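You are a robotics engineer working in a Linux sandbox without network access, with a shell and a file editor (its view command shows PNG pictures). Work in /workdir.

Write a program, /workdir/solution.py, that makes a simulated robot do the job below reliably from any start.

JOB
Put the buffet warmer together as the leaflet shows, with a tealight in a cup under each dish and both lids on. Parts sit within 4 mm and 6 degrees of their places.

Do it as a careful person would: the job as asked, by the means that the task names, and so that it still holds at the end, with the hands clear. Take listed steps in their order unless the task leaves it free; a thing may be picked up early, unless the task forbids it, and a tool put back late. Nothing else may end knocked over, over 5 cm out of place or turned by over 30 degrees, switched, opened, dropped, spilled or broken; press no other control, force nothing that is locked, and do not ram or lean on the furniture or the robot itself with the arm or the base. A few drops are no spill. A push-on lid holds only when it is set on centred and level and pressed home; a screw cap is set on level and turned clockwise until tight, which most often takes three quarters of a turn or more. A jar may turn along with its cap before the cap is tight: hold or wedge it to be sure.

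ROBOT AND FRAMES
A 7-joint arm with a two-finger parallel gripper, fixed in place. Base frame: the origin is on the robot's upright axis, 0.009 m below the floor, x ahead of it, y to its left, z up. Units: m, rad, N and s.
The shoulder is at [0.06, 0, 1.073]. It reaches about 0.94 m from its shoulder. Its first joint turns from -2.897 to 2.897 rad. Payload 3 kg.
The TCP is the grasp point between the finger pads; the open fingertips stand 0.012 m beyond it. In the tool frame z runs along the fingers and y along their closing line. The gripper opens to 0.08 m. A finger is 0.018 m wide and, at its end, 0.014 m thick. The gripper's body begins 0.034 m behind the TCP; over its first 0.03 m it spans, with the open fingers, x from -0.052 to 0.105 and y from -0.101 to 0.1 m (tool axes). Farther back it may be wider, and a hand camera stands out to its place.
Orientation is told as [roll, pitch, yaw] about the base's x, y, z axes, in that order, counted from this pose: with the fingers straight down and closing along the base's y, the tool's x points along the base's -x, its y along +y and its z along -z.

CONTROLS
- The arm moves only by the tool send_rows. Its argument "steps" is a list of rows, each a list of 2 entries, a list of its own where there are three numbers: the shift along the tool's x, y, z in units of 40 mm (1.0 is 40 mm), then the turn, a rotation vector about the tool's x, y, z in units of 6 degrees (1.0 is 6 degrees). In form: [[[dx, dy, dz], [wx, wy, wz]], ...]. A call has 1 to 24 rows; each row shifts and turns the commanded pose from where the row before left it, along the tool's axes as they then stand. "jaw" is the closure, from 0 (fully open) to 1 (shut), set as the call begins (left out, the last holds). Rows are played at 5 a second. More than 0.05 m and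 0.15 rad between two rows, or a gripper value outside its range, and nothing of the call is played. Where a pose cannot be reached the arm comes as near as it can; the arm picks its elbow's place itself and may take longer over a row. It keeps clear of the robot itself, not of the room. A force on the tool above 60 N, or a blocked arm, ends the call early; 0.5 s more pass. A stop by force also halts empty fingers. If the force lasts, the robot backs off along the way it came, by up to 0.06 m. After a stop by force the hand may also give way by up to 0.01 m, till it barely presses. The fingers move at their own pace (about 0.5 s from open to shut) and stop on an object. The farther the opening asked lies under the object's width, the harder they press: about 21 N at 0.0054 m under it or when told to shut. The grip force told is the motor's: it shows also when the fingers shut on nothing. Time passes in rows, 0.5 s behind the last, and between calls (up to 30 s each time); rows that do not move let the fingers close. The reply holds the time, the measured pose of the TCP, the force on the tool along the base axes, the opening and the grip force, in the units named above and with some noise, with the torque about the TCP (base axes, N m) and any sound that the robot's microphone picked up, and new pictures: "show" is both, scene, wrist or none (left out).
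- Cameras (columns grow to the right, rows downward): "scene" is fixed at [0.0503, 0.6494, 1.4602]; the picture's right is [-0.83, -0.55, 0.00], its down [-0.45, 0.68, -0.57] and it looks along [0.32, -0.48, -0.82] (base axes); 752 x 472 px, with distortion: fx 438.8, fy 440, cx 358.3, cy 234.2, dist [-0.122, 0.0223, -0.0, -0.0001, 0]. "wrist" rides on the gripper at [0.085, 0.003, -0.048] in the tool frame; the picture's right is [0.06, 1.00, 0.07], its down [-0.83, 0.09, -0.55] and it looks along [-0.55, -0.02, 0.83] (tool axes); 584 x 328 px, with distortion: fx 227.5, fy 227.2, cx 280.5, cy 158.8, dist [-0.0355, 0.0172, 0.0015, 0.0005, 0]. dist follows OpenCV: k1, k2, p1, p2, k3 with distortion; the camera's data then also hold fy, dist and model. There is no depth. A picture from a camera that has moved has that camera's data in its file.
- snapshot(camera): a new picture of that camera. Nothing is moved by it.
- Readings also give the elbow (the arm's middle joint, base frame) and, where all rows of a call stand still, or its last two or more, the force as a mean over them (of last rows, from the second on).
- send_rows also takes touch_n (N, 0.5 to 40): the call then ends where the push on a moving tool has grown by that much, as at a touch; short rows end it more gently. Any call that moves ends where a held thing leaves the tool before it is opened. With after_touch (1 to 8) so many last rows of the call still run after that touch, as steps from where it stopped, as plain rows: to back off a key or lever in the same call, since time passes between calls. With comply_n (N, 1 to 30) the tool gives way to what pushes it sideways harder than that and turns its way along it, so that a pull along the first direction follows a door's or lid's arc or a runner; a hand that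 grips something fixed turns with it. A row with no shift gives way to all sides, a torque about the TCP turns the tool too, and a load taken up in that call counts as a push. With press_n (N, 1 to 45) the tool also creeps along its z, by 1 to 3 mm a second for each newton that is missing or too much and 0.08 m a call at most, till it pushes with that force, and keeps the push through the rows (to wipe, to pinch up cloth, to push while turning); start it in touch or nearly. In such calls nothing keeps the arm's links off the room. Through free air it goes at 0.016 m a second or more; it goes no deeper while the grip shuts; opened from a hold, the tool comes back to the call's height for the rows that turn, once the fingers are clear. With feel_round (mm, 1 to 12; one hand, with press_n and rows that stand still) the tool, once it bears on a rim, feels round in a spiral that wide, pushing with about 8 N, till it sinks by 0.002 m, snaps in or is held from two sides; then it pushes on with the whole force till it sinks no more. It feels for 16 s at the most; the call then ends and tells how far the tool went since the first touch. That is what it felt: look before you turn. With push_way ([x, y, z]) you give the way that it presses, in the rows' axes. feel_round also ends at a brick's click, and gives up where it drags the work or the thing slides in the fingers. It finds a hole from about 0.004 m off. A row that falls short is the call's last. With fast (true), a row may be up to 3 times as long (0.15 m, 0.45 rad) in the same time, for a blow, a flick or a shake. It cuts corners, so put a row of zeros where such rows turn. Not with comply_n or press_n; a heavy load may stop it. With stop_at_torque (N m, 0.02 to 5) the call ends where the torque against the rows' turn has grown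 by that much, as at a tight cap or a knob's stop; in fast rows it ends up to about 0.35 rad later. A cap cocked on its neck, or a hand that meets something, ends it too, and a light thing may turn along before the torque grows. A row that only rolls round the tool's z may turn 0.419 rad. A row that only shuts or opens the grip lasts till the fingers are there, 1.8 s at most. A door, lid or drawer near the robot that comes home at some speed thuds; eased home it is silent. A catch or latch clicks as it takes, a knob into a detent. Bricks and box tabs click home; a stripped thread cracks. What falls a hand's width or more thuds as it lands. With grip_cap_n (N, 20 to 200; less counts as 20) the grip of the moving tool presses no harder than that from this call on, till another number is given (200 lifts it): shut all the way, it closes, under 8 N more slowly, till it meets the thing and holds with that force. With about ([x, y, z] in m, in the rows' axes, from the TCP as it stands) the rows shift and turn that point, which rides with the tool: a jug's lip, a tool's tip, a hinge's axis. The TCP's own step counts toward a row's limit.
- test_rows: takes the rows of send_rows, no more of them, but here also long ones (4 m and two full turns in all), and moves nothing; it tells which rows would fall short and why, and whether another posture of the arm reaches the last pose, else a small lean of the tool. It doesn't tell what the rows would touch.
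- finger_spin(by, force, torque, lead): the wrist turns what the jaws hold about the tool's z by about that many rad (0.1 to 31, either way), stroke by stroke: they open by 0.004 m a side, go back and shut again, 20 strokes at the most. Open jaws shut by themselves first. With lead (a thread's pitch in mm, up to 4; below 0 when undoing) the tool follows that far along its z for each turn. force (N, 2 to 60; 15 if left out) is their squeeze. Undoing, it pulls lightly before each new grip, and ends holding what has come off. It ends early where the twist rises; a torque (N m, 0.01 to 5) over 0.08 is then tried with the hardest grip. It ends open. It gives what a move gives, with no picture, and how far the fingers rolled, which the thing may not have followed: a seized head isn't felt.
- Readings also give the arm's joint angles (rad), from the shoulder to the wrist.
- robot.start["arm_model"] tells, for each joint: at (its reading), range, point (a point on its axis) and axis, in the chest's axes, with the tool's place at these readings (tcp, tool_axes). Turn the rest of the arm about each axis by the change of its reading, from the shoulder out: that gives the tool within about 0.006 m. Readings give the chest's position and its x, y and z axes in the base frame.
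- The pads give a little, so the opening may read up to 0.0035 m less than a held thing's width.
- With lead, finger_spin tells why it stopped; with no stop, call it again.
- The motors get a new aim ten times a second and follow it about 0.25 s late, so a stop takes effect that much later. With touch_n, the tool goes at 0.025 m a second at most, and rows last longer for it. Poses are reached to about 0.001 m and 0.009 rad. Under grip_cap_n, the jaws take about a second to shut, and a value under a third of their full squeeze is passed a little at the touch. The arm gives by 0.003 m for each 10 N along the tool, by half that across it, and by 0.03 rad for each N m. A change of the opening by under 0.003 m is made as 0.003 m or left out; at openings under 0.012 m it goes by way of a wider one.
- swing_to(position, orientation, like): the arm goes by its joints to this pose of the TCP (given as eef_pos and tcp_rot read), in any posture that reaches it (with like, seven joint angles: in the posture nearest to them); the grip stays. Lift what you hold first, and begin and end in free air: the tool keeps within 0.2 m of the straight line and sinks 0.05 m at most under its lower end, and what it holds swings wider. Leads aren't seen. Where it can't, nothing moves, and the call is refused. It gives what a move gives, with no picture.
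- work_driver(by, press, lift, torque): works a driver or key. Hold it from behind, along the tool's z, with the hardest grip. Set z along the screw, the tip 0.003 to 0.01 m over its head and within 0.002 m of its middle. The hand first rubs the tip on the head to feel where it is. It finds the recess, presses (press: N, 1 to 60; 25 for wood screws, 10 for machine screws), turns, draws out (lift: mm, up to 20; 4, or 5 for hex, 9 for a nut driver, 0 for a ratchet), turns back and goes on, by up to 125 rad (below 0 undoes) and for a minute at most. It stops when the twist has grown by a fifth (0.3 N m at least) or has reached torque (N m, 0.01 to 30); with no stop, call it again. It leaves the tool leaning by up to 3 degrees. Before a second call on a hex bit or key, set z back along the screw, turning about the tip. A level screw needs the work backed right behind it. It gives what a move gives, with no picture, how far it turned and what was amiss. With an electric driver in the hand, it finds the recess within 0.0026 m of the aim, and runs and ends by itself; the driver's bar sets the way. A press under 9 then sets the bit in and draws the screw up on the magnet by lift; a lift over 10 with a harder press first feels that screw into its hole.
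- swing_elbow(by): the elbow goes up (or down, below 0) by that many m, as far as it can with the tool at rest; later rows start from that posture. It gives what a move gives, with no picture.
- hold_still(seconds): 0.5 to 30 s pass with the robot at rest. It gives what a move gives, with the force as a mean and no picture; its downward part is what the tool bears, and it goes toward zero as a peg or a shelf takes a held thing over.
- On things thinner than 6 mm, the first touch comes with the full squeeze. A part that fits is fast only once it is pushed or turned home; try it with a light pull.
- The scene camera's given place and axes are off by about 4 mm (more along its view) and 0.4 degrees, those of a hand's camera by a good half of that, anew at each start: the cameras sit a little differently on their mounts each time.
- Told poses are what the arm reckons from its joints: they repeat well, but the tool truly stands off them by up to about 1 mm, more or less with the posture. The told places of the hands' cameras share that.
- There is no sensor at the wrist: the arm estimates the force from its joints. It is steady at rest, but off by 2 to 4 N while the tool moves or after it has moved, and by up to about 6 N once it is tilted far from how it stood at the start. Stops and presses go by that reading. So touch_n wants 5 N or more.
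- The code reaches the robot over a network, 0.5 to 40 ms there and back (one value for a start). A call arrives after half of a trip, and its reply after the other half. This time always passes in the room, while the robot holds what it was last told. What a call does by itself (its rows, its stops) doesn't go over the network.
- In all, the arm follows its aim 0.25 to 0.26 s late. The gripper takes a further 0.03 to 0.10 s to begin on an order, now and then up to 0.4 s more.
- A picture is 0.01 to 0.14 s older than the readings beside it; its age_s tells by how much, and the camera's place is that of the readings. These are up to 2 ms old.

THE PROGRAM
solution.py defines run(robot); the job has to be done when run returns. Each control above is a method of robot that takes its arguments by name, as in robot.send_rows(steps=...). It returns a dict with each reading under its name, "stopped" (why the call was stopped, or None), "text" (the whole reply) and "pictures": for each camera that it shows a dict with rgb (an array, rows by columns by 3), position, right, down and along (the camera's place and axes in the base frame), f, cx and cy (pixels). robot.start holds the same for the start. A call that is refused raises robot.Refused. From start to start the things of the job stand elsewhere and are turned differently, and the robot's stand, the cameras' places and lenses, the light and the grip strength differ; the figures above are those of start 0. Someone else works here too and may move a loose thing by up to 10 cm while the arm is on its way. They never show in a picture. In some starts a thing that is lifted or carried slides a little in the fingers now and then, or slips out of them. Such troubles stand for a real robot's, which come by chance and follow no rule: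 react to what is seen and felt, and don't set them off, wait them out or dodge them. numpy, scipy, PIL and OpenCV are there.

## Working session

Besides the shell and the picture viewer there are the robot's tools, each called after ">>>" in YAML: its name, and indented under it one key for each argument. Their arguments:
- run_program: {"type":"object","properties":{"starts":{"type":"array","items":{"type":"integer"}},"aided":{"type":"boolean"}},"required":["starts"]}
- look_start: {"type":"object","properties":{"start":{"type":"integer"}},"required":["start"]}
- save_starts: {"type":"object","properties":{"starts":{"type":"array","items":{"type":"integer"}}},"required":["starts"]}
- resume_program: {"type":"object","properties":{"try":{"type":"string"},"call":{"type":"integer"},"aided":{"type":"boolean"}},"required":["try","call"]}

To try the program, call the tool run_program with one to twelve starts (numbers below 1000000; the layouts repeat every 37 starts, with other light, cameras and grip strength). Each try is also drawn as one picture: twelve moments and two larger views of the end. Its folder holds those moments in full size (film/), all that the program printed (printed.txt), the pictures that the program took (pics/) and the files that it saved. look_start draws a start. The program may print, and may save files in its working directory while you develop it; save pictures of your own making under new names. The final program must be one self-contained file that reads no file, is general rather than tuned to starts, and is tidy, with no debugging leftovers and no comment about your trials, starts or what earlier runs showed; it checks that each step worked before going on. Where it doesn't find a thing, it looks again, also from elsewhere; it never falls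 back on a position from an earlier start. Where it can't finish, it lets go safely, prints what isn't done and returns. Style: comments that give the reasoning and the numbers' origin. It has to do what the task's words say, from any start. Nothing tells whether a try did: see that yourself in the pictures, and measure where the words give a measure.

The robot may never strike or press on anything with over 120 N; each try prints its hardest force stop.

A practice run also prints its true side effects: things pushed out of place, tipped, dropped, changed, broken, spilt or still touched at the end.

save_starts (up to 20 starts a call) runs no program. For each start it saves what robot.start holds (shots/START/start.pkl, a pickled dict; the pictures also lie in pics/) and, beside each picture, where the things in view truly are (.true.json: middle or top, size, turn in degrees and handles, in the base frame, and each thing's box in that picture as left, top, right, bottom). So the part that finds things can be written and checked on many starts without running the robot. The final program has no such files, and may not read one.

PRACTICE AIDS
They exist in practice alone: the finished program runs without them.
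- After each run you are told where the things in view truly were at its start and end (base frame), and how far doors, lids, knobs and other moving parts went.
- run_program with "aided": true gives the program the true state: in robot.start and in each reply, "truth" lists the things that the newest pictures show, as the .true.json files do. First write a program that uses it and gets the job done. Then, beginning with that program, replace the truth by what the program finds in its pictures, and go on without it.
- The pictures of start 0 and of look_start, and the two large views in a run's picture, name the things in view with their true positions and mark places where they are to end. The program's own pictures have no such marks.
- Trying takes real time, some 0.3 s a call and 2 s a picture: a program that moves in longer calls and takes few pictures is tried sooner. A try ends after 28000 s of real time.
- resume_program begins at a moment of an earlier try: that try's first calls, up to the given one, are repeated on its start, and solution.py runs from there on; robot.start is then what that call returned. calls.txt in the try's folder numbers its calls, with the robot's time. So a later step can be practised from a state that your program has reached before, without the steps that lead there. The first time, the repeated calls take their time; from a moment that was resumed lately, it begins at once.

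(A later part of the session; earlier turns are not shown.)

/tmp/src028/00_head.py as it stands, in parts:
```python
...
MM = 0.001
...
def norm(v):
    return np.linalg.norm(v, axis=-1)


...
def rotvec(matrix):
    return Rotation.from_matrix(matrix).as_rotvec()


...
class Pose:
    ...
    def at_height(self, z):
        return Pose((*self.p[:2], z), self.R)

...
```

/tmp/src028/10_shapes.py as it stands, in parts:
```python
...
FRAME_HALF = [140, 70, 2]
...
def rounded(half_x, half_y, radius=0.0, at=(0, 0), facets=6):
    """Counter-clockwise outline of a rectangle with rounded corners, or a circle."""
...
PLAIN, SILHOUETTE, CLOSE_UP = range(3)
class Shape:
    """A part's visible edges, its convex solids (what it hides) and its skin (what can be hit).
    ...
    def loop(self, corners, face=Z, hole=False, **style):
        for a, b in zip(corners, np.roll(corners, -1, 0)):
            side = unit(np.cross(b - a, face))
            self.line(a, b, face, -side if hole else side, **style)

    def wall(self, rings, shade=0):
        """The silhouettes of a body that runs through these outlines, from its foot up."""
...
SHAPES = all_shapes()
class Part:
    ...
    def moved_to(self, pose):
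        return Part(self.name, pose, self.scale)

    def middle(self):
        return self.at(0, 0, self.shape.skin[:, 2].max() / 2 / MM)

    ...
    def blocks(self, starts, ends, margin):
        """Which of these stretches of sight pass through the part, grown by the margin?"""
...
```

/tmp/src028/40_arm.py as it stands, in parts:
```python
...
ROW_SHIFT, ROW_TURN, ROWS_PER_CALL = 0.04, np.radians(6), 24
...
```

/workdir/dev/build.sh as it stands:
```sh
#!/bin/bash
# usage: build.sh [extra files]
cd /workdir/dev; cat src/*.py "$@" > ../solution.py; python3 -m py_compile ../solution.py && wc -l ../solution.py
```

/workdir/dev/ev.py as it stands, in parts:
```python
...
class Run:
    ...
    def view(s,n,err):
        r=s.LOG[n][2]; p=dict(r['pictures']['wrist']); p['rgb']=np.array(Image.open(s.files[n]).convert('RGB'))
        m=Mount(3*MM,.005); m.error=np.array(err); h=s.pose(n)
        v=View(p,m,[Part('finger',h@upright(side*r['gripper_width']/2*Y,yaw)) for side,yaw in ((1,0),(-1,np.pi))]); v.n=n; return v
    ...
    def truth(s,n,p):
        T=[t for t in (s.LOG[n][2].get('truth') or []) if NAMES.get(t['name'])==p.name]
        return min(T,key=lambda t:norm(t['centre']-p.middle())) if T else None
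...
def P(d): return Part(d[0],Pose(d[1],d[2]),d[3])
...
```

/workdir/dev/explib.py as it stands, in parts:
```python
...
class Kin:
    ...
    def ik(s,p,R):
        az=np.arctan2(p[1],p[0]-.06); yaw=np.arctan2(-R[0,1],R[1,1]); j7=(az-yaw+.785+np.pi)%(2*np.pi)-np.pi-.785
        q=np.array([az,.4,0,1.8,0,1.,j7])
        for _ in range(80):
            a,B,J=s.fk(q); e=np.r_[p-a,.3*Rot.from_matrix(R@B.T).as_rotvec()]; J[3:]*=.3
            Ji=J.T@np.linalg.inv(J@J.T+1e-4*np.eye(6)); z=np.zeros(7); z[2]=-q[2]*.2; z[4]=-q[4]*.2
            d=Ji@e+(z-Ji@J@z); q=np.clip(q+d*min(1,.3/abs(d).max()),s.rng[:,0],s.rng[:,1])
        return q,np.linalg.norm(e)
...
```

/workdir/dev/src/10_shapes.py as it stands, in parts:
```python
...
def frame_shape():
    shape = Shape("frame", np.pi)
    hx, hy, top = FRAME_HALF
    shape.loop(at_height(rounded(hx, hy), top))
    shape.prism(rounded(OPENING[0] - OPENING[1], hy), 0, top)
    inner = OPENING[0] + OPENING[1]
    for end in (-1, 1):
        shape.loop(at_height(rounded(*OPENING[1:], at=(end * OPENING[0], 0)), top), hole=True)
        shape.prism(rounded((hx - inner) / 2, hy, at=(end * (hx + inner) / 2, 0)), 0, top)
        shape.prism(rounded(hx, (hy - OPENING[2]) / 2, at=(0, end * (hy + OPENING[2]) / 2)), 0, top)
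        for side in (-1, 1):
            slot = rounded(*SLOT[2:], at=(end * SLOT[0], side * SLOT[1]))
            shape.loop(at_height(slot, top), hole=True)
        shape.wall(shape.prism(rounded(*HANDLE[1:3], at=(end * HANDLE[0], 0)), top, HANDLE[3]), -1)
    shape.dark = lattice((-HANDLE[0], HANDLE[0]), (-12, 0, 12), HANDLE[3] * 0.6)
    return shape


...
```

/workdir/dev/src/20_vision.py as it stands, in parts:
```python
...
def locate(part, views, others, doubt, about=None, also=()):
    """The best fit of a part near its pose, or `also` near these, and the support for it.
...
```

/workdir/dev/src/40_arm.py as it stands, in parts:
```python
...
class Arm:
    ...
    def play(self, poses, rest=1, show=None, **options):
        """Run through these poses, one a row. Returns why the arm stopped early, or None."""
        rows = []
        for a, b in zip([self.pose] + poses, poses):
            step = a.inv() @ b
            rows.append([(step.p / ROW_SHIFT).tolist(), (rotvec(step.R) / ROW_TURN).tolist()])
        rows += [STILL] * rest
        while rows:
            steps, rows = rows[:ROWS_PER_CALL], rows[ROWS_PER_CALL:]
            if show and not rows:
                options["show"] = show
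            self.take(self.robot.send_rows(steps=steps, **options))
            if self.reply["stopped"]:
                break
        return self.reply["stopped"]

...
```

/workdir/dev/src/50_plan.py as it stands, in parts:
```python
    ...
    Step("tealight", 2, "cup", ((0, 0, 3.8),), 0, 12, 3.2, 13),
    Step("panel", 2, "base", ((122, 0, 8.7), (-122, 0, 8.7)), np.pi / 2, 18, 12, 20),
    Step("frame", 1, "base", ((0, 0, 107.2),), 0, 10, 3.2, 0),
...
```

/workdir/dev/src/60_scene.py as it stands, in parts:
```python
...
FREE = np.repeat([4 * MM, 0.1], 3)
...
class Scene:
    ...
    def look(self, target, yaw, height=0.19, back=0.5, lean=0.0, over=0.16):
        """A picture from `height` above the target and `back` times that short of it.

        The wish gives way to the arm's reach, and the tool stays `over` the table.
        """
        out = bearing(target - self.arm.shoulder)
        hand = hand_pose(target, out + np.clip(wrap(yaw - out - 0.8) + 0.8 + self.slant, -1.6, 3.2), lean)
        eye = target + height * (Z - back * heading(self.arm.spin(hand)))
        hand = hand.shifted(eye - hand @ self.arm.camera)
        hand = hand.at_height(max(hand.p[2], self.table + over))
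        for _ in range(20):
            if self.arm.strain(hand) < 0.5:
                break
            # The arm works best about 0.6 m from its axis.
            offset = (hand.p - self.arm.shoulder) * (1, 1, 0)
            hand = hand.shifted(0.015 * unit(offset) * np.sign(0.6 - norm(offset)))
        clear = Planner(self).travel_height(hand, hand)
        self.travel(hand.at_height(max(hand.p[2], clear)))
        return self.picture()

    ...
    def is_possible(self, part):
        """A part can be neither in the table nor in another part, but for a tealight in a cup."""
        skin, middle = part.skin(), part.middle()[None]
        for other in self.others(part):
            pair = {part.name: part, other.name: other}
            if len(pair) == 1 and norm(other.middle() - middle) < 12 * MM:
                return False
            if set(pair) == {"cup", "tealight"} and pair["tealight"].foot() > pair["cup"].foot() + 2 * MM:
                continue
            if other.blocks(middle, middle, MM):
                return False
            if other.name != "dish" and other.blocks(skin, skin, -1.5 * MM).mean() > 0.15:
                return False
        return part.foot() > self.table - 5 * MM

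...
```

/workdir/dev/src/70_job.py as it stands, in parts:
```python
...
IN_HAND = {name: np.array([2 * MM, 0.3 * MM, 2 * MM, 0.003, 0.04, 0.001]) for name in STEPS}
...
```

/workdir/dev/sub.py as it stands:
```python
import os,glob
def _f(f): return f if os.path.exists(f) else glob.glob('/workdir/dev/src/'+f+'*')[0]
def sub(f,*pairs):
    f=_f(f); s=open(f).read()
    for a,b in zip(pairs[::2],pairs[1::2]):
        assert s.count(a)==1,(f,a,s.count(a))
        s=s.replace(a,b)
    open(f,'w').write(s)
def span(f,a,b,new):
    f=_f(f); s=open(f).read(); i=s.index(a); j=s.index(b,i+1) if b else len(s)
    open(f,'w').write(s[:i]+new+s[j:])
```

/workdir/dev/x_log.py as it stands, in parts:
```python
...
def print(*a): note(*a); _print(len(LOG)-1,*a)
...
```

View /workdir/view/ev.png

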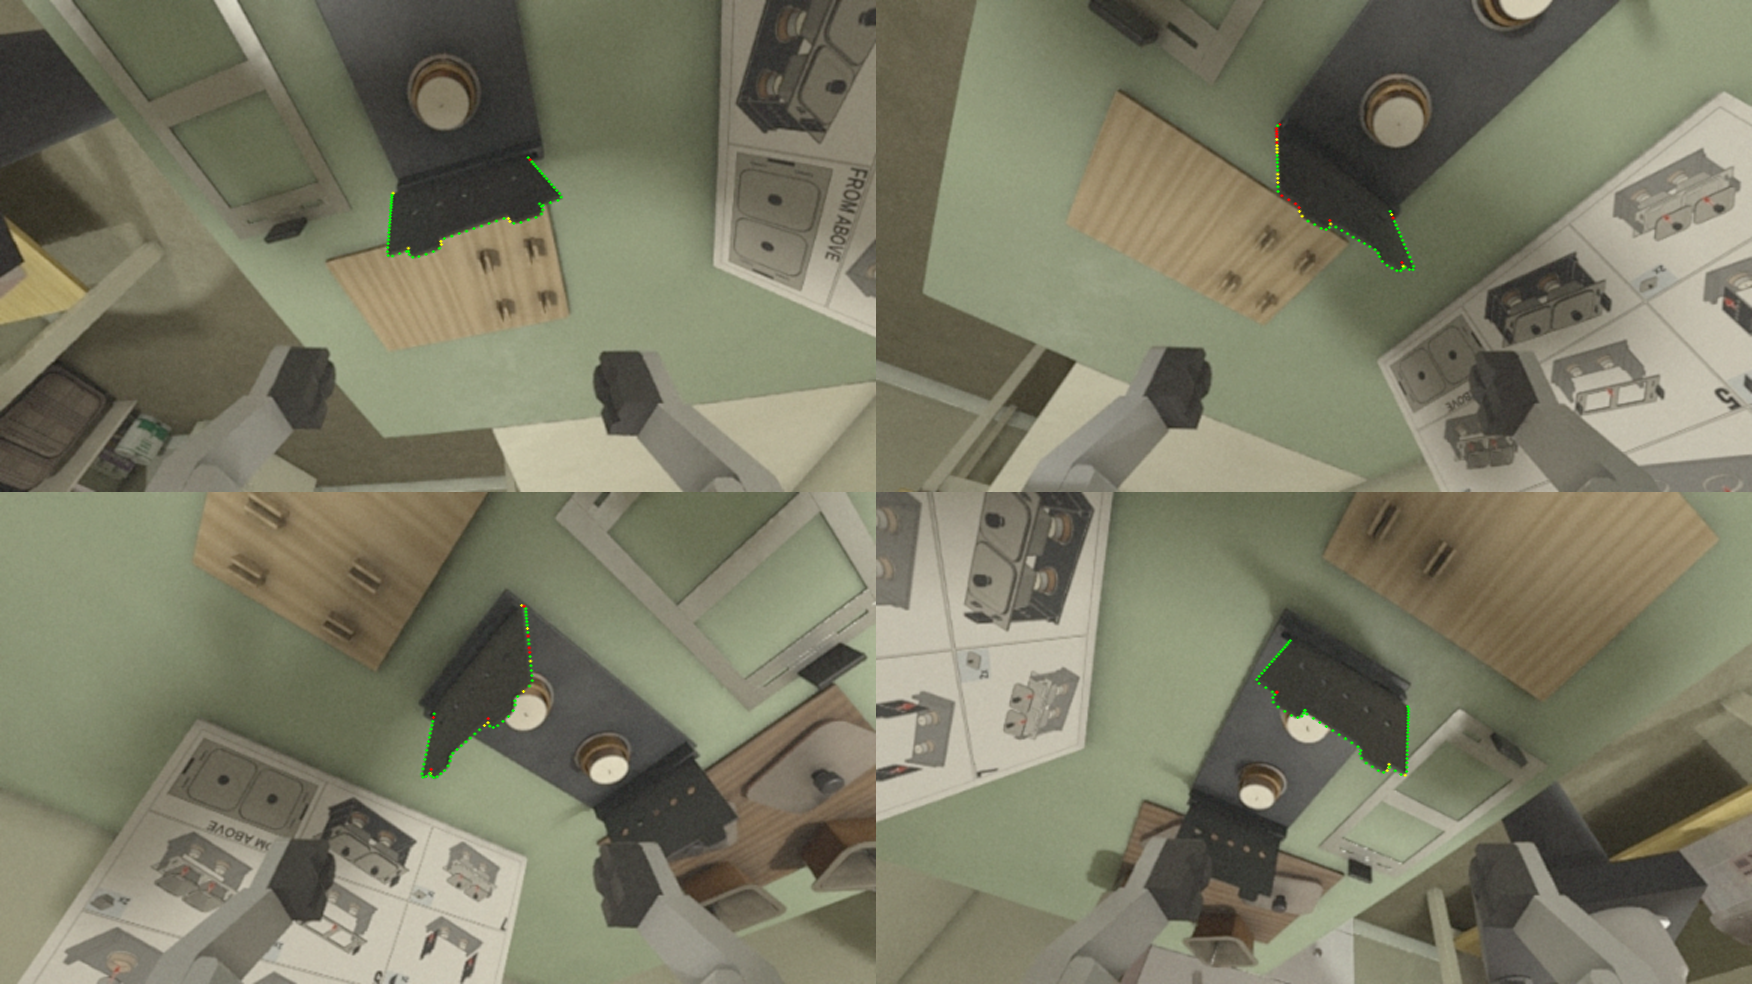

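```bash
cd /workdir/dev; cp -r src /tmp/src031; cat > /tmp/e.py <<'E'
from sub import *
sub('50','np.pi / 2, 18, 12, 20)','np.pi / 2, 18, 7, 20)')
sub('60','''            if other.name != "dish" and other.blocks(skin, skin, -1.5 * MM).mean() > 0.15:
''','''            # Dishes and channels count as solid, and a seated panel has a fifth of itself in its channel.
            allowed = 1 if other.name == "dish" else 0.3 if set(pair) == {"base", "panel"} else 0.15
            if other.blocks(skin, skin, -1.5 * MM).mean() > allowed:
''','for _ in range(20):','for _ in range(80):')
sub('40','''            rows.append([(step.p / ROW_SHIFT).tolist(), (rotvec(step.R) / ROW_TURN).tolist()])
''','''            # A row may shift by 50 mm at most.
            count = 1 + int(norm(step.p) / 0.048)
            shift = (step.p / count / ROW_SHIFT).tolist()
            rows += [[shift, [0, 0, 0]]] * (count - 1) + [[shift, (rotvec(step.R) / ROW_TURN).tolist()]]
''')
E
PYTHONPATH=. python3 /tmp/e.py; ./build.sh x_log.py; cat lib.py | head -30
cat > t39.py <<'E'
# frame model variants
from ev import *
import copy
base=SHAPES['frame']
def variant(kind):
    s=copy.deepcopy(base); hx,hy,top=FRAME_HALF
    if kind=='wall':
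        n=Shape('x',0); n.loop(at_height(rounded(hx,hy),top)); s.edges=s.edges[len(n.edges):]
        s.wall([at_height(rounded(hx,hy),0),at_height(rounded(hx,hy),top)])
    if kind=='both': s.loop(at_height(rounded(hx,hy),0)[::-1],face=-Z,kind=SILHOUETTE)
    return s
VAR={k:variant(k) for k in('top','wall','both')}; res={}
for run in sys.argv[1:]:
    R=Run(run)
    for e in R.EV:
        if e[0] in('track','hand') and e[2][0]=='frame' and (e[0]=='hand' or e[7]):
            O=[P(d) for d in e[4]]; p=P(e[2]); t=R.truth(e[1][-1],p)
            if not t: continue
            b=O[0]; up=p.pose.p[2]-b.pose.p[2]>.05; nl=sum(o.name in('dish','lid') and .04<o.pose.p[2]-b.pose.p[2]<.11 and norm(o.pose.p-b.pose.p)<.15 for o in O)
            cat=('hand' if e[0]=='hand' else ('table' if not up else 'seat%d'%(0 if nl==0 else 1 if nl<4 else 2))+'_%d'%len(e[1]))
            V=[R.view(n,e[5]) for n in e[1]]
            for k,s in VAR.items():
                SHAPES['frame']=s; q=P(e[2])
                pose,sh=locate(q,V,O,IN_HAND['frame'],R.pose(e[1][-1])) if e[0]=='hand' else locate(q,V,O,e[6][0] if e[6] else FREE)
                d=q.moved_to(pose).middle()-t['centre']; ax=pose.R*np.sign((np.mean([v.pose.p for v in V],0)-pose.p)@pose.R)
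                res.setdefault((cat,k),[]).append(np.r_[d@ax*1e3,sh or 0])
for k in sorted(res): a=np.array(res[k]); print(k,len(a),a.mean(0).round(2),a.std(0).round(2))
E
python3 t39.py $(cd ../runs; ls -d 031_start* | grep -v 81)
```

```text
2048 ../solution.py
import glob,types,sys,os
S=types.ModuleType('S'); sys.modules['S']=S
D=os.path.dirname(os.path.abspath(__file__))
for f in sorted(glob.glob(D+'/src/*.py')): exec(compile(open(f).read(),f,'exec'),S.__dict__)
from S import *
from vis import tile,gam,rect,tool
import pickle,json
def draw(view,parts,others=None,k=2,g=.7,match=True,crop=None):
    im=cv2.resize(gam(view.rgb,g),None,fx=k,fy=k,interpolation=cv2.INTER_CUBIC)
    P=[]
    for s in sight(parts,[view],parts if others is None else others):
        px=view.project(s.points()); s.match(2.5); P.append(px)
        for p,m,u in zip(px,s.miss,s.sure):
            col=(0,255,0) if abs(m)<.4 and u>.3 else (255,255,0) if abs(m)<.9 and u>.3 else (255,0,0) if u>.3 else (0,100,255)
            cv2.circle(im,tuple(np.round(((p+.5)*k-.5)*16).astype(int)),14,col,-1,cv2.LINE_AA,4)
    if crop and P:
        c=(np.vstack(P).mean(0)*k).astype(int); x=np.clip(c[0]-crop[0]//2,0,im.shape[1]-crop[0]); y=np.clip(c[1]-crop[1]//2,0,im.shape[0]-crop[1]); im=im[y:y+crop[1],x:x+crop[0]]
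    return im
NAMES={'warmer base':'base','top frame':'frame','side panel':'panel','burner cup':'cup','tealight':'tealight','small steel dish':'dish','small steel lid':'lid'}
def truth_parts(T):
    sc=[t['size'][0]/.28 for t in T if t['name']=='top frame'][0]
    return [Part(NAMES[t['name']],upright([*t['centre'][:2],t['foot_top_z'][0]],np.radians(t['yaw'])),sc) for t in T if t['name'] in NAMES]
def truth_of(s):
    T=json.load(open(f'{D}/../shots/{s}/pics/000_scene.true.json'))['things']
    for t in json.load(open(f'{D}/../shots/{s}/pics/000_wrist.true.json'))['things']:
        if not any(t['centre']==u['centre'] for u in T): T.append(t)
    return T
np.set_printoptions(suppress=True,linewidth=200,precision=4)
def tilted(T,P):
    B=[t for t in T if t['name']=='slotted board']
('hand', 'both') 45 [-0.21 -0.03  0.46  0.89] [0.75 0.55 0.5  0.03]
('hand', 'top') 45 [-0.23 -0.09  0.43  0.9 ] [0.76 0.5  0.48 0.02]
('hand', 'wall') 45 [-0.19  0.06  0.49  0.9 ] [0.74 0.65 0.52 0.03]
('seat0_1', 'both') 12 [-0.05  0.09  0.2   0.87] [0.92 0.5  0.51 0.05]
('seat0_1', 'top') 12 [-0.05  0.12  0.2   0.86] [0.92 0.51 0.51 0.06]
('seat0_1', 'wall') 12 [-0.07 -0.02  0.18  0.89] [0.92 0.49 0.51 0.05]
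('seat0_2', 'both') 31 [-0.28  0.15  0.32  0.88] [0.88 0.52 0.49 0.05]
('seat0_2', 'top') 31 [-0.31  0.08  0.32  0.89] [0.82 0.53 0.49 0.04]
('seat0_2', 'wall') 31 [-0.27  0.13  0.32  0.88] [0.9  0.55 0.49 0.05]
('seat1_1', 'both') 37 [0.01 0.22 0.35 0.88] [0.74 0.57 0.45 0.06]
('seat1_1', 'top') 37 [0.01 0.25 0.35 0.88] [0.75 0.61 0.45 0.05]
('seat1_1', 'wall') 37 [0.01 0.16 0.35 0.89] [0.75 0.53 0.45 0.05]
('seat1_2', 'both') 54 [-0.05  0.3   0.4   0.88] [0.67 0.55 0.46 0.08]
('seat1_2', 'top') 54 [-0.1   0.21  0.4   0.89] [0.68 0.58 0.46 0.06]
('seat1_2', 'wall') 54 [-0.04  0.25  0.4   0.9 ] [0.68 0.58 0.46 0.06]
('seat1_4', 'both') 6 [-0.76  0.2   0.97  0.87] [0.08 0.56 0.07 0.02]
('seat1_4', 'top') 6 [-0.77  0.22  0.98  0.88] [0.11 0.64 0.07 0.02]
('seat1_4', 'wall') 6 [-0.79  0.18  0.99  0.9 ] [0.07 0.55 0.06 0.03]
('seat2_2', 'both') 59 [-0.23  0.43  0.4   0.85] [0.71 0.68 0.48 0.1 ]
('seat2_2', 'top') 59 [-0.31  0.63  0.4   0.85] [0.73 0.82 0.48 0.11]
('seat2_2', 'wall') 59 [-0.23  0.32  0.4   0.88] [0.7  0.68 0.48 0.08]
('seat2_4', 'both') 2 [-0.93  0.57  0.19  0.88] [0.   0.01 0.02 0.  ]
('seat2_4', 'top') 2 [-0.97  0.55  0.19  0.88] [0.01 0.01 0.02 0.  ]
('seat2_4', 'wall') 2 [-0.99  0.54  0.19  0.9 ] [0.   0.01 0.02 0.  ]
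('table_1', 'both') 13 [1.37 1.92 0.4  0.81] [4.94 6.36 0.47 0.18]
('table_1', 'top') 13 [1.38 2.   0.41 0.82] [4.95 6.35 0.47 0.18]
('table_1', 'wall') 13 [1.37 1.84 0.38 0.82] [4.97 6.35 0.47 0.17]
('table_2', 'both') 26 [-0.35  0.3   0.46  0.92] [0.45 0.76 0.47 0.04]
('table_2', 'top') 26 [-0.35  0.34  0.46  0.92] [0.45 0.76 0.46 0.04]
('table_2', 'wall') 26 [-0.36  0.29  0.46  0.92] [0.45 0.76 0.47 0.04]
('table_4', 'both') 4 [ 3.87 -3.09  0.21  0.73] [7.51 8.15 1.15 0.28]
('table_4', 'top') 4 [3.74 6.66 0.54 0.71] [7.3  8.96 0.53 0.3 ]
('table_4', 'wall') 4 [3.84 5.31 0.24 0.73] [7.47 6.68 1.12 0.28]
```

```bash
cd /workdir/dev; cat > /tmp/e.py <<'E'
from sub import *
sub('10','''    shape.loop(at_height(rounded(hx, hy), top))
''','''    shape.wall([at_height(rounded(hx, hy), z) for z in (0, top)])
''')
E
PYTHONPATH=. python3 /tmp/e.py; cd ../runs; awk '$1>=400 && $1<=445' 031_start80/notes.txt | cut -c1-190; echo; awk '$1>=450 && $1<=490' 031_start83/notes.txt | cut -c1-190; echo;  awk '$1>=225 && $1<=400' 031_start78/notes.txt | grep -v send_rows | cut -c1-170
```

```text
401 track lid 2 0.89 [0.0, -0.0, -0.0] err [-1.0, 0.5, 1.1] tilt 0.3/0
401 PICK lid cost 0.07 [0.0, 0.0, 29.0] lean [0. 0. 0.] q [ 1.54  0.73  0.    1.8  -0.    0.61 -0.67] ('dish', 0)
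405 track lid 1 0.89 [-0.4, -0.0, -0.0] err [-1.4, 0.4, 1.1] tilt 0.3/0
409   held 0.0207 38.7 [ 1.105  0.81   0.461  1.768 -0.525  0.689 -0.349]
411   in hand lid [0.4, 0.2, 0.0] [ 0.2  0.1 -0.2] foot [0.5, 0.1, 0.0] 0.0207 err [-0.9, -0.5, 0.7] tilt 0.2/0 before err [-1.1, -0.0, 0.7] tilt 0.2/0
416   in hand lid [0.3, 0.8, 0.3] [ 0.1 -0.1  0.2] foot [0.2, 0.8, 0.3] 0.0207 err [-1.1, 0.9, 0.3] tilt 0.4/0 before err [-0.8, 0.0, 0.6] tilt 0.3/0
416 track frame 1 0.90 [0.5, 0.1, -0.0] err [0.1, 0.4, 0.1] tilt 0.0/0
416 track dish 1 0.83 [-0.1, 0.3, 0.0] err [-0.8, 0.4, 0.7] tilt 0.0/0
420   down True [0.3, -0.3, 0.4] [ 1.5 -0.6  1. ]
427 track lid 2 0.75 [-0.6, -2.1, 1.7] err [-1.4, 0.1, 1.6] tilt 0.9/0
427 track lid 2 0.73 [0.0, -0.1, 0.0] err [-1.3, -0.0, 1.6] tilt 1.1/0
427   seat lid [1.4, -1.7, 1.7] tilt 1.1 yaw 0.6
427 Setback: the lid does not yet sit right.
429 STOCK
437 stock: missing [] [] 2s
442 track lid 2 0.77 [2.3, 2.7, -1.0] err [0.7, 2.2, -0.6] tilt 7.0/0
442 track lid 2 0.78 [0.1, 0.2, -0.1] err [0.7, 2.3, -0.7] tilt 7.5/0
442   seat lid [1.2, 1.2, -0.8] tilt 7.5 yaw 0.7
442 PICK lid cost 0.01 [0.0, 0.0, 29.0] lean [0. 0. 0.] q [ 0.71  0.44  0.    2.06  0.04  0.51 -0.19] ('dish', 0)
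445 track lid 1 0.60 [-0.4, -0.3, 0.0] err [0.3, 2.0, -0.7] tilt 7.5/0

452   held 0.0212 64.0 [ 1.534  0.836 -0.096  1.614  0.094  0.691 -0.15 ]
454   in hand lid [0.2, 0.2, -0.5] [-0.4  0.4  0.1] foot [0.4, 0.5, -0.5] 0.0212 err [-0.5, 0.3, 0.3] tilt 0.3/0 before err [-0.1, 0.6, -0.3] tilt 0.8/0
458   in hand lid [-0.3, 0.1, 0.1] [-0.1  0.1 -0. ] foot [-0.3, 0.1, 0.1] 0.0212 err [-0.2, 0.8, 0.1] tilt 0.2/0 before err [-0.4, 0.6, 0.2] tilt 0.1/0
458 track frame 1 0.95 [-0.7, 0.2, 0.0] err [-0.9, 0.5, 0.9] tilt 0.0/0
458 track dish 1 0.85 [0.5, -0.1, -0.0] err [-0.3, 0.7, 0.8] tilt 0.0/0
463   down True [0.2, -0.3, 0.2] [ 1.  -0.5  2.9]
470 track lid 2 0.76 [2.3, 1.6, -0.4] err [0.6, 1.3, -0.6] tilt 6.4/0
470 track lid 2 0.76 [0.1, 0.2, -0.3] err [0.7, 1.4, -1.0] tilt 6.6/0
470   seat lid [0.6, -1.0, -0.8] tilt 6.6 yaw 0.2
470 Setback: the lid does not yet sit right.
472 STOCK
480 stock: missing [] [] 2s
485 track lid 2 0.80 [-0.0, -0.0, 0.0] err [-0.5, 0.5, -0.3] tilt 0.4/0
485   seat lid [0.6, 0.4, -0.1] tilt 0.4 yaw 0.1
490 track lid 2 0.79 [-0.0, 0.0, -0.1] err [-0.6, 0.4, -0.2] tilt 0.3/0
490 PICK lid cost 0.00 [0.0, 0.0, 29.4] lean [0. 0. 0.] q [ 0.67  0.68  0.    1.61  0.    0.85 -0.03] ('dish', 0)

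228 track panel 1 0.73 [0.1, 0.0, 0.0] err [-0.8, 0.3, 0.7] tilt 0.2/0
233   held 0.0029 53.6 [ 0.895  1.011 -0.564  1.283  0.56   1.009  1.131]
235   in hand panel [-0.3, 0.4, -0.1] [-0.  -0.3  0. ] foot [-0.7, 0.5, -0.1] 0.0029 err [-1.1, 0.6, 0.6] tilt 0.3/0 before err [-1.7, 0.6, 0.5] tilt 0.3/0
239   in hand panel [-0.1, 0.0, 0.0] [0.  0.3 0. ] foot [0.3, -0.0, 0.0] 0.0029 err [-0.8, -0.3, 1.0] tilt 0.3/0 before err [-0.8, -0.3, 1.0] tilt 0.3/0
239 track base 1 0.88 [0.8, -0.4, -0.1] err [-1.0, -0.2, 0.3] tilt 0.2/0
244   down True [0.0, 0.7, -0.5] [ 1.3 -1.  -0.3]
253 track panel 2 0.89 [-0.0, 0.0, -0.0] err [-0.9, -0.5, 1.4] tilt 2.5/2
253   seat panel [-0.5, 1.7, 0.5] tilt 2.5 yaw -0.0
258 track panel 2 0.90 [0.0, -0.0, 0.0] err [-1.1, -0.4, 1.5] tilt 2.4/2
258 PICK panel cost 0.10 [0.0, 0.0, 79.4] lean [0. 0. 0.] q [1.   1.07 0.   1.01 0.05 1.05 0.26] ('base', 0)
262 track panel 1 0.90 [0.1, -0.0, 0.0] err [-1.0, -0.4, 1.5] tilt 2.4/2
266   held 0.0029 53.7 [ 1.148  1.089 -0.264  1.007  0.312  1.068  0.157]
280 track panel 2 0.92 [0.5, -0.2, -2.0] err [-1.3, -0.5, 1.6] tilt 0.4/0
285 track frame 2 0.91 [-0.0, -0.0, -0.0] err [-1.9, -0.1, 0.4] tilt 0.0/0
285 PICK frame cost 0.00 [-132.8, 0.0, 17.9] lean [0. 0. 0.] q [0.65 0.58 0.   2.17 0.   0.39 0.07] ('base', 0)
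289 track frame 1 0.91 [0.6, 0.4, 0.1] err [-1.3, 0.3, 0.4] tilt 0.0/0
292   held 0.0077 53.9 [ 0.976  0.613 -0.283  2.159  0.412  0.415 -0.215]
294   in hand frame [-0.1, 0.5, -0.6] [ 0.7 -0.   0. ] foot [-0.1, 0.2, 0.9] 0.0077 err [-0.7, 0.5, 0.0] tilt 0.7/1 before err [-0.6, 0.1, 1.0] tilt 0.3/1
297   in hand frame [-0.5, -0.2, 1.6] [-0.5  0.2  0. ] foot [-0.5, -0.0, 0.4] 0.0077 err [-0.2, 0.2, 0.9] tilt 0.7/0 before err [-0.6, -0.1, 1.4] tilt 0.1/0
297 track base 1 0.78 [1.0, 0.5, -0.0] err [-1.3, -0.2, 0.2] tilt 0.2/0
304   down False [0.3, 0.0, 10.8] [-0.1 -1.6 -4.8]
304   down False [0.3, 0.0, 10.8] [-0.1 -1.6 -4.8]
306   in hand frame [0.3, -0.0, -0.4] [-0.   0.2  0. ] foot [0.4, -0.0, -0.5] 0.0077 err [-0.3, 0.7, 0.7] tilt 0.1/1 before err [-0.1, 0.9, 0.2] tilt 0.2/1
306 track base 1 0.81 [-0.2, 0.2, 0.0] err [-1.5, 0.0, 0.2] tilt 0.2/0
310   down False [1.3, 0.9, 11.6] [ 0.3 -0.9 -4.7]
310   down False [1.3, 0.9, 11.6] [ 0.3 -0.9 -4.7]
312   in hand frame [0.0, -0.1, -0.3] [ 0.3 -0.4  0. ] foot [-0.1, -0.2, 0.5] 0.0077 err [-0.1, 0.6, 0.7] tilt 0.6/1 before err [-0.2, 0.7, 1.2] tilt 0.1/1
312 track base 1 0.86 [0.2, -0.3, 0.0] err [-1.3, -0.2, 0.2] tilt 0.2/0
320   down False [-1.2, -1.2, 11.8] [ 0.5 -0.5 -4.6]
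320   down False [-1.2, -1.2, 11.8] [ 0.5 -0.5 -4.6]
322   in hand frame [-0.2, -0.2, 0.3] [-0.3  0.2 -0. ] foot [-0.1, -0.1, -0.4] 0.0077 err [-0.3, 0.7, 0.4] tilt 0.6/0 before err [-0.5, 0.7, 0.0] tilt 0.2/0
322 track base 1 0.78 [0.2, -0.1, -0.0] err [-1.0, -0.3, 0.2] tilt 0.2/0
330   down False [0.3, 1.0, 11.2] [ 1.7 -1.1 -3.6]
330   down False [0.3, 1.0, 11.2] [ 1.7 -1.1 -3.6]
333   in hand frame [-0.1, 0.2, -0.0] [ 0.2 -0.  -0. ] foot [-0.1, 0.1, 0.4] 0.0077 err [-0.5, 0.2, 0.8] tilt 0.2/0 before err [-0.4, 0.0, 1.2] tilt 0.2/0
333 track base 1 0.85 [-0.0, 0.3, -0.0] err [-1.1, 0.0, 0.2] tilt 0.2/0
337   down False [-0.6, 0.7, 11.1] [ 1.1  0.2 -2.7]
337   down False [-0.6, 0.7, 11.1] [ 1.1  0.2 -2.7]
339   in hand frame [0.1, -0.0, -0.1] [-0.1  0.2 -0. ] foot [0.2, 0.0, -0.4] 0.0077 err [-0.6, 0.8, 1.0] tilt 0.0/0 before err [-0.5, 0.9, 0.7] tilt 0.2/0
339 track base 1 0.88 [0.0, -0.1, -0.0] err [-1.1, -0.1, 0.2] tilt 0.2/0
343   down False [0.9, -0.5, 11.9] [ 1.6 -0.5 -3.7]
343   down False [0.9, -0.5, 11.9] [ 1.6 -0.5 -3.7]
344 Setback: the frame does not go into its seat.
348   down True [-0.1, 0.4, 0.3] [ 0.8 -1.  -2.9]
352 STOCK
360 stock: missing [] [] 2s
365 track panel 2 0.84 [-0.1, -0.3, 0.2] err [-1.2, 0.7, 0.9] tilt 2.0/2
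365 PICK panel cost 0.07 [0.0, 0.0, 79.4] lean [0. 0. 0.] q [ 0.71  0.93  0.    1.26 -0.04  0.95  0.02] ('base', 0)
369 track panel 1 0.72 [-0.6, -0.1, -0.0] err [-1.8, 0.6, 0.9] tilt 2.0/2
376   held 0.0029 54.5 [ 1.023  0.991 -0.457  1.257  0.422  0.991 -0.206]
389 track panel 2 0.64 [0.4, 0.4, -0.0] err [-1.4, 1.0, 2.7] tilt 0.4/0
389 track panel 2 0.80 [0.2, 0.3, -1.4] err [-1.4, 1.1, 1.4] tilt 0.5/0
394 track panel 2 0.85 [-0.0, -0.3, 0.1] err [-1.3, -0.7, 1.6] tilt 0.3/0
399 track frame 2 0.85 [-0.0, 0.0, -0.0] err [-2.2, -0.4, 0.2] tilt 0.1/0
399 PICK frame cost 0.02 [132.8, 0.0, 17.9] lean [0. 0. 0.] q [1.09 0.73 0.   1.87 0.   0.54 0.51] ('base', 0)
```

```bash
cd /workdir/dev; cat mkresume.py h_all.py h_panel.py; python3 mkresume.py 031_start81 295; ./build.sh x_log.py x_resume.py h_all.py
```

```text
# usage: mkresume.py RUN CALL [extra python appended in the hook]  -> x_resume.py ; state is that of the last event at or before CALL
from ev import *
import base64,zlib,types
def state(run,call,first=None):
    R=Run(first or run); e=R.EV[0]; ns=sorted(R.files)[1:12]; V=[R.view(n,e[5]) for n in ns]
    Sc=Scene(types.SimpleNamespace(shoulder=np.array([.06,0,1.07]))); Sc.add(P(e[2])); Sc.loose=[P(d) for d in e[4]]; Sc.scale=Sc.base.scale; Sc.table=Sc.base.pose.p[2]
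    Sc.find_fixtures(Sc.whole_table(V)); parts=[e[2]]+e[4]; spot=None
    for v in Run(run).EV:
        if v[0] in('track','hand') and v[1][-1]<=call: parts=[v[3]]+v[4]; spot=None
        if v[0]=='stock' and v[1]-1<=call: parts=v[3]+v[4]; spot=v[2][0]
    start={k:v for k,v in R.LOG[0][2].items() if k not in('truth','text')}
    return dict(start=start,parts=parts,fixtures=[(p.name,p.pose.p,p.pose.R,p.scale) for p in Sc.fixtures],error=e[5],table=Sc.table,spot=spot)
RESTORE='''
def restore(robot,ST):
    now=robot.start; robot.start=ST['start']; b=Builder(robot); b.arm.take(now); s=b.scene
    mk=lambda d:Part(d[0],Pose(d[1],d[2]),d[3])
    for d in sorted(ST['parts'],key=lambda d:d[0]!='base'): s.add(mk(d))
    s.fixtures=[mk(d) for d in ST['fixtures']]; s.mount.error=ST['error']; s.table=ST['table']; s.scale=s.base.scale
    for name in STEPS:
        for p in list(s.loose):
            if p.name==name: b.accept(p)
    b.spot=s.base.middle() if ST['spot'] is None else ST['spot']
    return b
'''
exec(RESTORE)
if __name__=='__main__':
    ST=state(sys.argv[1],int(sys.argv[2]),*sys.argv[3:])
    open('x_resume.py','w').write('\nimport base64,zlib\nST=pickle.loads(zlib.decompress(base64.b64decode(%r)))\n'%base64.b64encode(zlib.compress(pickle.dumps(ST)))+RESTORE+'''
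def run(robot):
    spy=Spy(robot); b=restore(spy,ST); s=b.scene
    EV.append(('survey',[0],dump(s.base),dump(s.base),[dump(q) for q in s.loose],s.mount.error))
    try: hook(b); judge(spy)
    except Exception: _print(traceback.format_exc()[-700:])
    pickle.dump((LOG,EV),open('log.pkl','wb')); open('notes.txt','w').write('\\n'.join(TXT)+'\\n')
def upto(b,last,most=5):
    global MOST_SETBACKS; MOST_SETBACKS=most
    old=b.lacking; names=list(STEPS)[:list(STEPS).index(last)+1]
    b.lacking=lambda:{k:v for k,v in old().items() if k in names or sys._getframe(1).f_code.co_name in ("is_crooked","straighten")}
    b.build(); b.withdraw()
''')
def hook(b): upto(b,'lid')
def hook(b): upto(b,'panel')
2075 ../solution.py
```

>>> resume_program:
  try: "031_start81"
  call: 295
  aided: true

```text
start 81: the program ran to its end; ended at 901 s after 219 calls; force stops 0; side effects: none; picture: runs/032_start81/film.png
truly, at the start (base frame, m): warmer base middle [0.617, 0.385, 0.761], turned -50.0 degrees; top frame middle [0.475, 0.269, 0.763], turned -50.0 degrees; side panel middle [0.769, 0.179, 0.807], turned -88.0 degrees; burner cup middle [0.643, 0.147, 0.764], turned 81.0 degrees; tealight middle [0.705, 0.189, 0.767], turned -43.0 degrees; small steel dish middle [0.421, 0.707, 0.78], turned 37.0 degrees; small steel lid middle [0.484, 0.577, 0.772], turned 104.0 degrees; side panel middle [0.805, 0.233, 0.807], turned 134.0 degrees; burner cup middle [0.728, 0.09, 0.764], turned 8.0 degrees; tealight middle [0.805, 0.048, 0.76], turned 160.0 degrees; small steel dish middle [0.279, 0.635, 0.78], turned -98.0 degrees; small steel lid middle [0.364, 0.497, 0.772], turned 147.0 degrees; serving board middle [0.389, 0.593, 0.752], turned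 -48.0 degrees
truly, at the end (base frame, m): warmer base middle [0.617, 0.385, 0.761], turned -50.0 degrees; top frame middle [0.618, 0.385, 0.863], turned -50.0 degrees; side panel middle [0.544, 0.473, 0.808], turned -140.0 degrees; burner cup middle [0.583, 0.426, 0.765], turned 92.0 degrees; tealight middle [0.583, 0.426, 0.772], turned -4.0 degrees; small steel dish middle [0.652, 0.345, 0.831], turned -50.0 degrees; small steel lid middle [0.651, 0.344, 0.864], turned 131.0 degrees; side panel middle [0.692, 0.298, 0.808], turned -140.0 degrees; burner cup middle [0.652, 0.345, 0.765], turned 46.0 degrees; tealight middle [0.653, 0.343, 0.772], turned -158.0 degrees; small steel dish middle [0.583, 0.426, 0.831], turned -49.0 degrees; small steel lid middle [0.584, 0.427, 0.864], turned 131.0 degrees; slotted board middle [0.737, 0.153, 0.76], turned -49.0 degrees; buffet warmer leaflet middle [0.894, 0.514, 0.881], turned -46.0 degrees
219 c 0,0,z17 -0,1,z17|t 0,0,z25 2,1,z25|p -0,1,z63 1,2,z63|f 1,1,z122|d -0,1,z88 0,0,z88|l -0,-0,z123 -0,2,z123
```

```bash
cd /workdir/dev; ./build.sh x_log.py
```

```text
2048 ../solution.py
```

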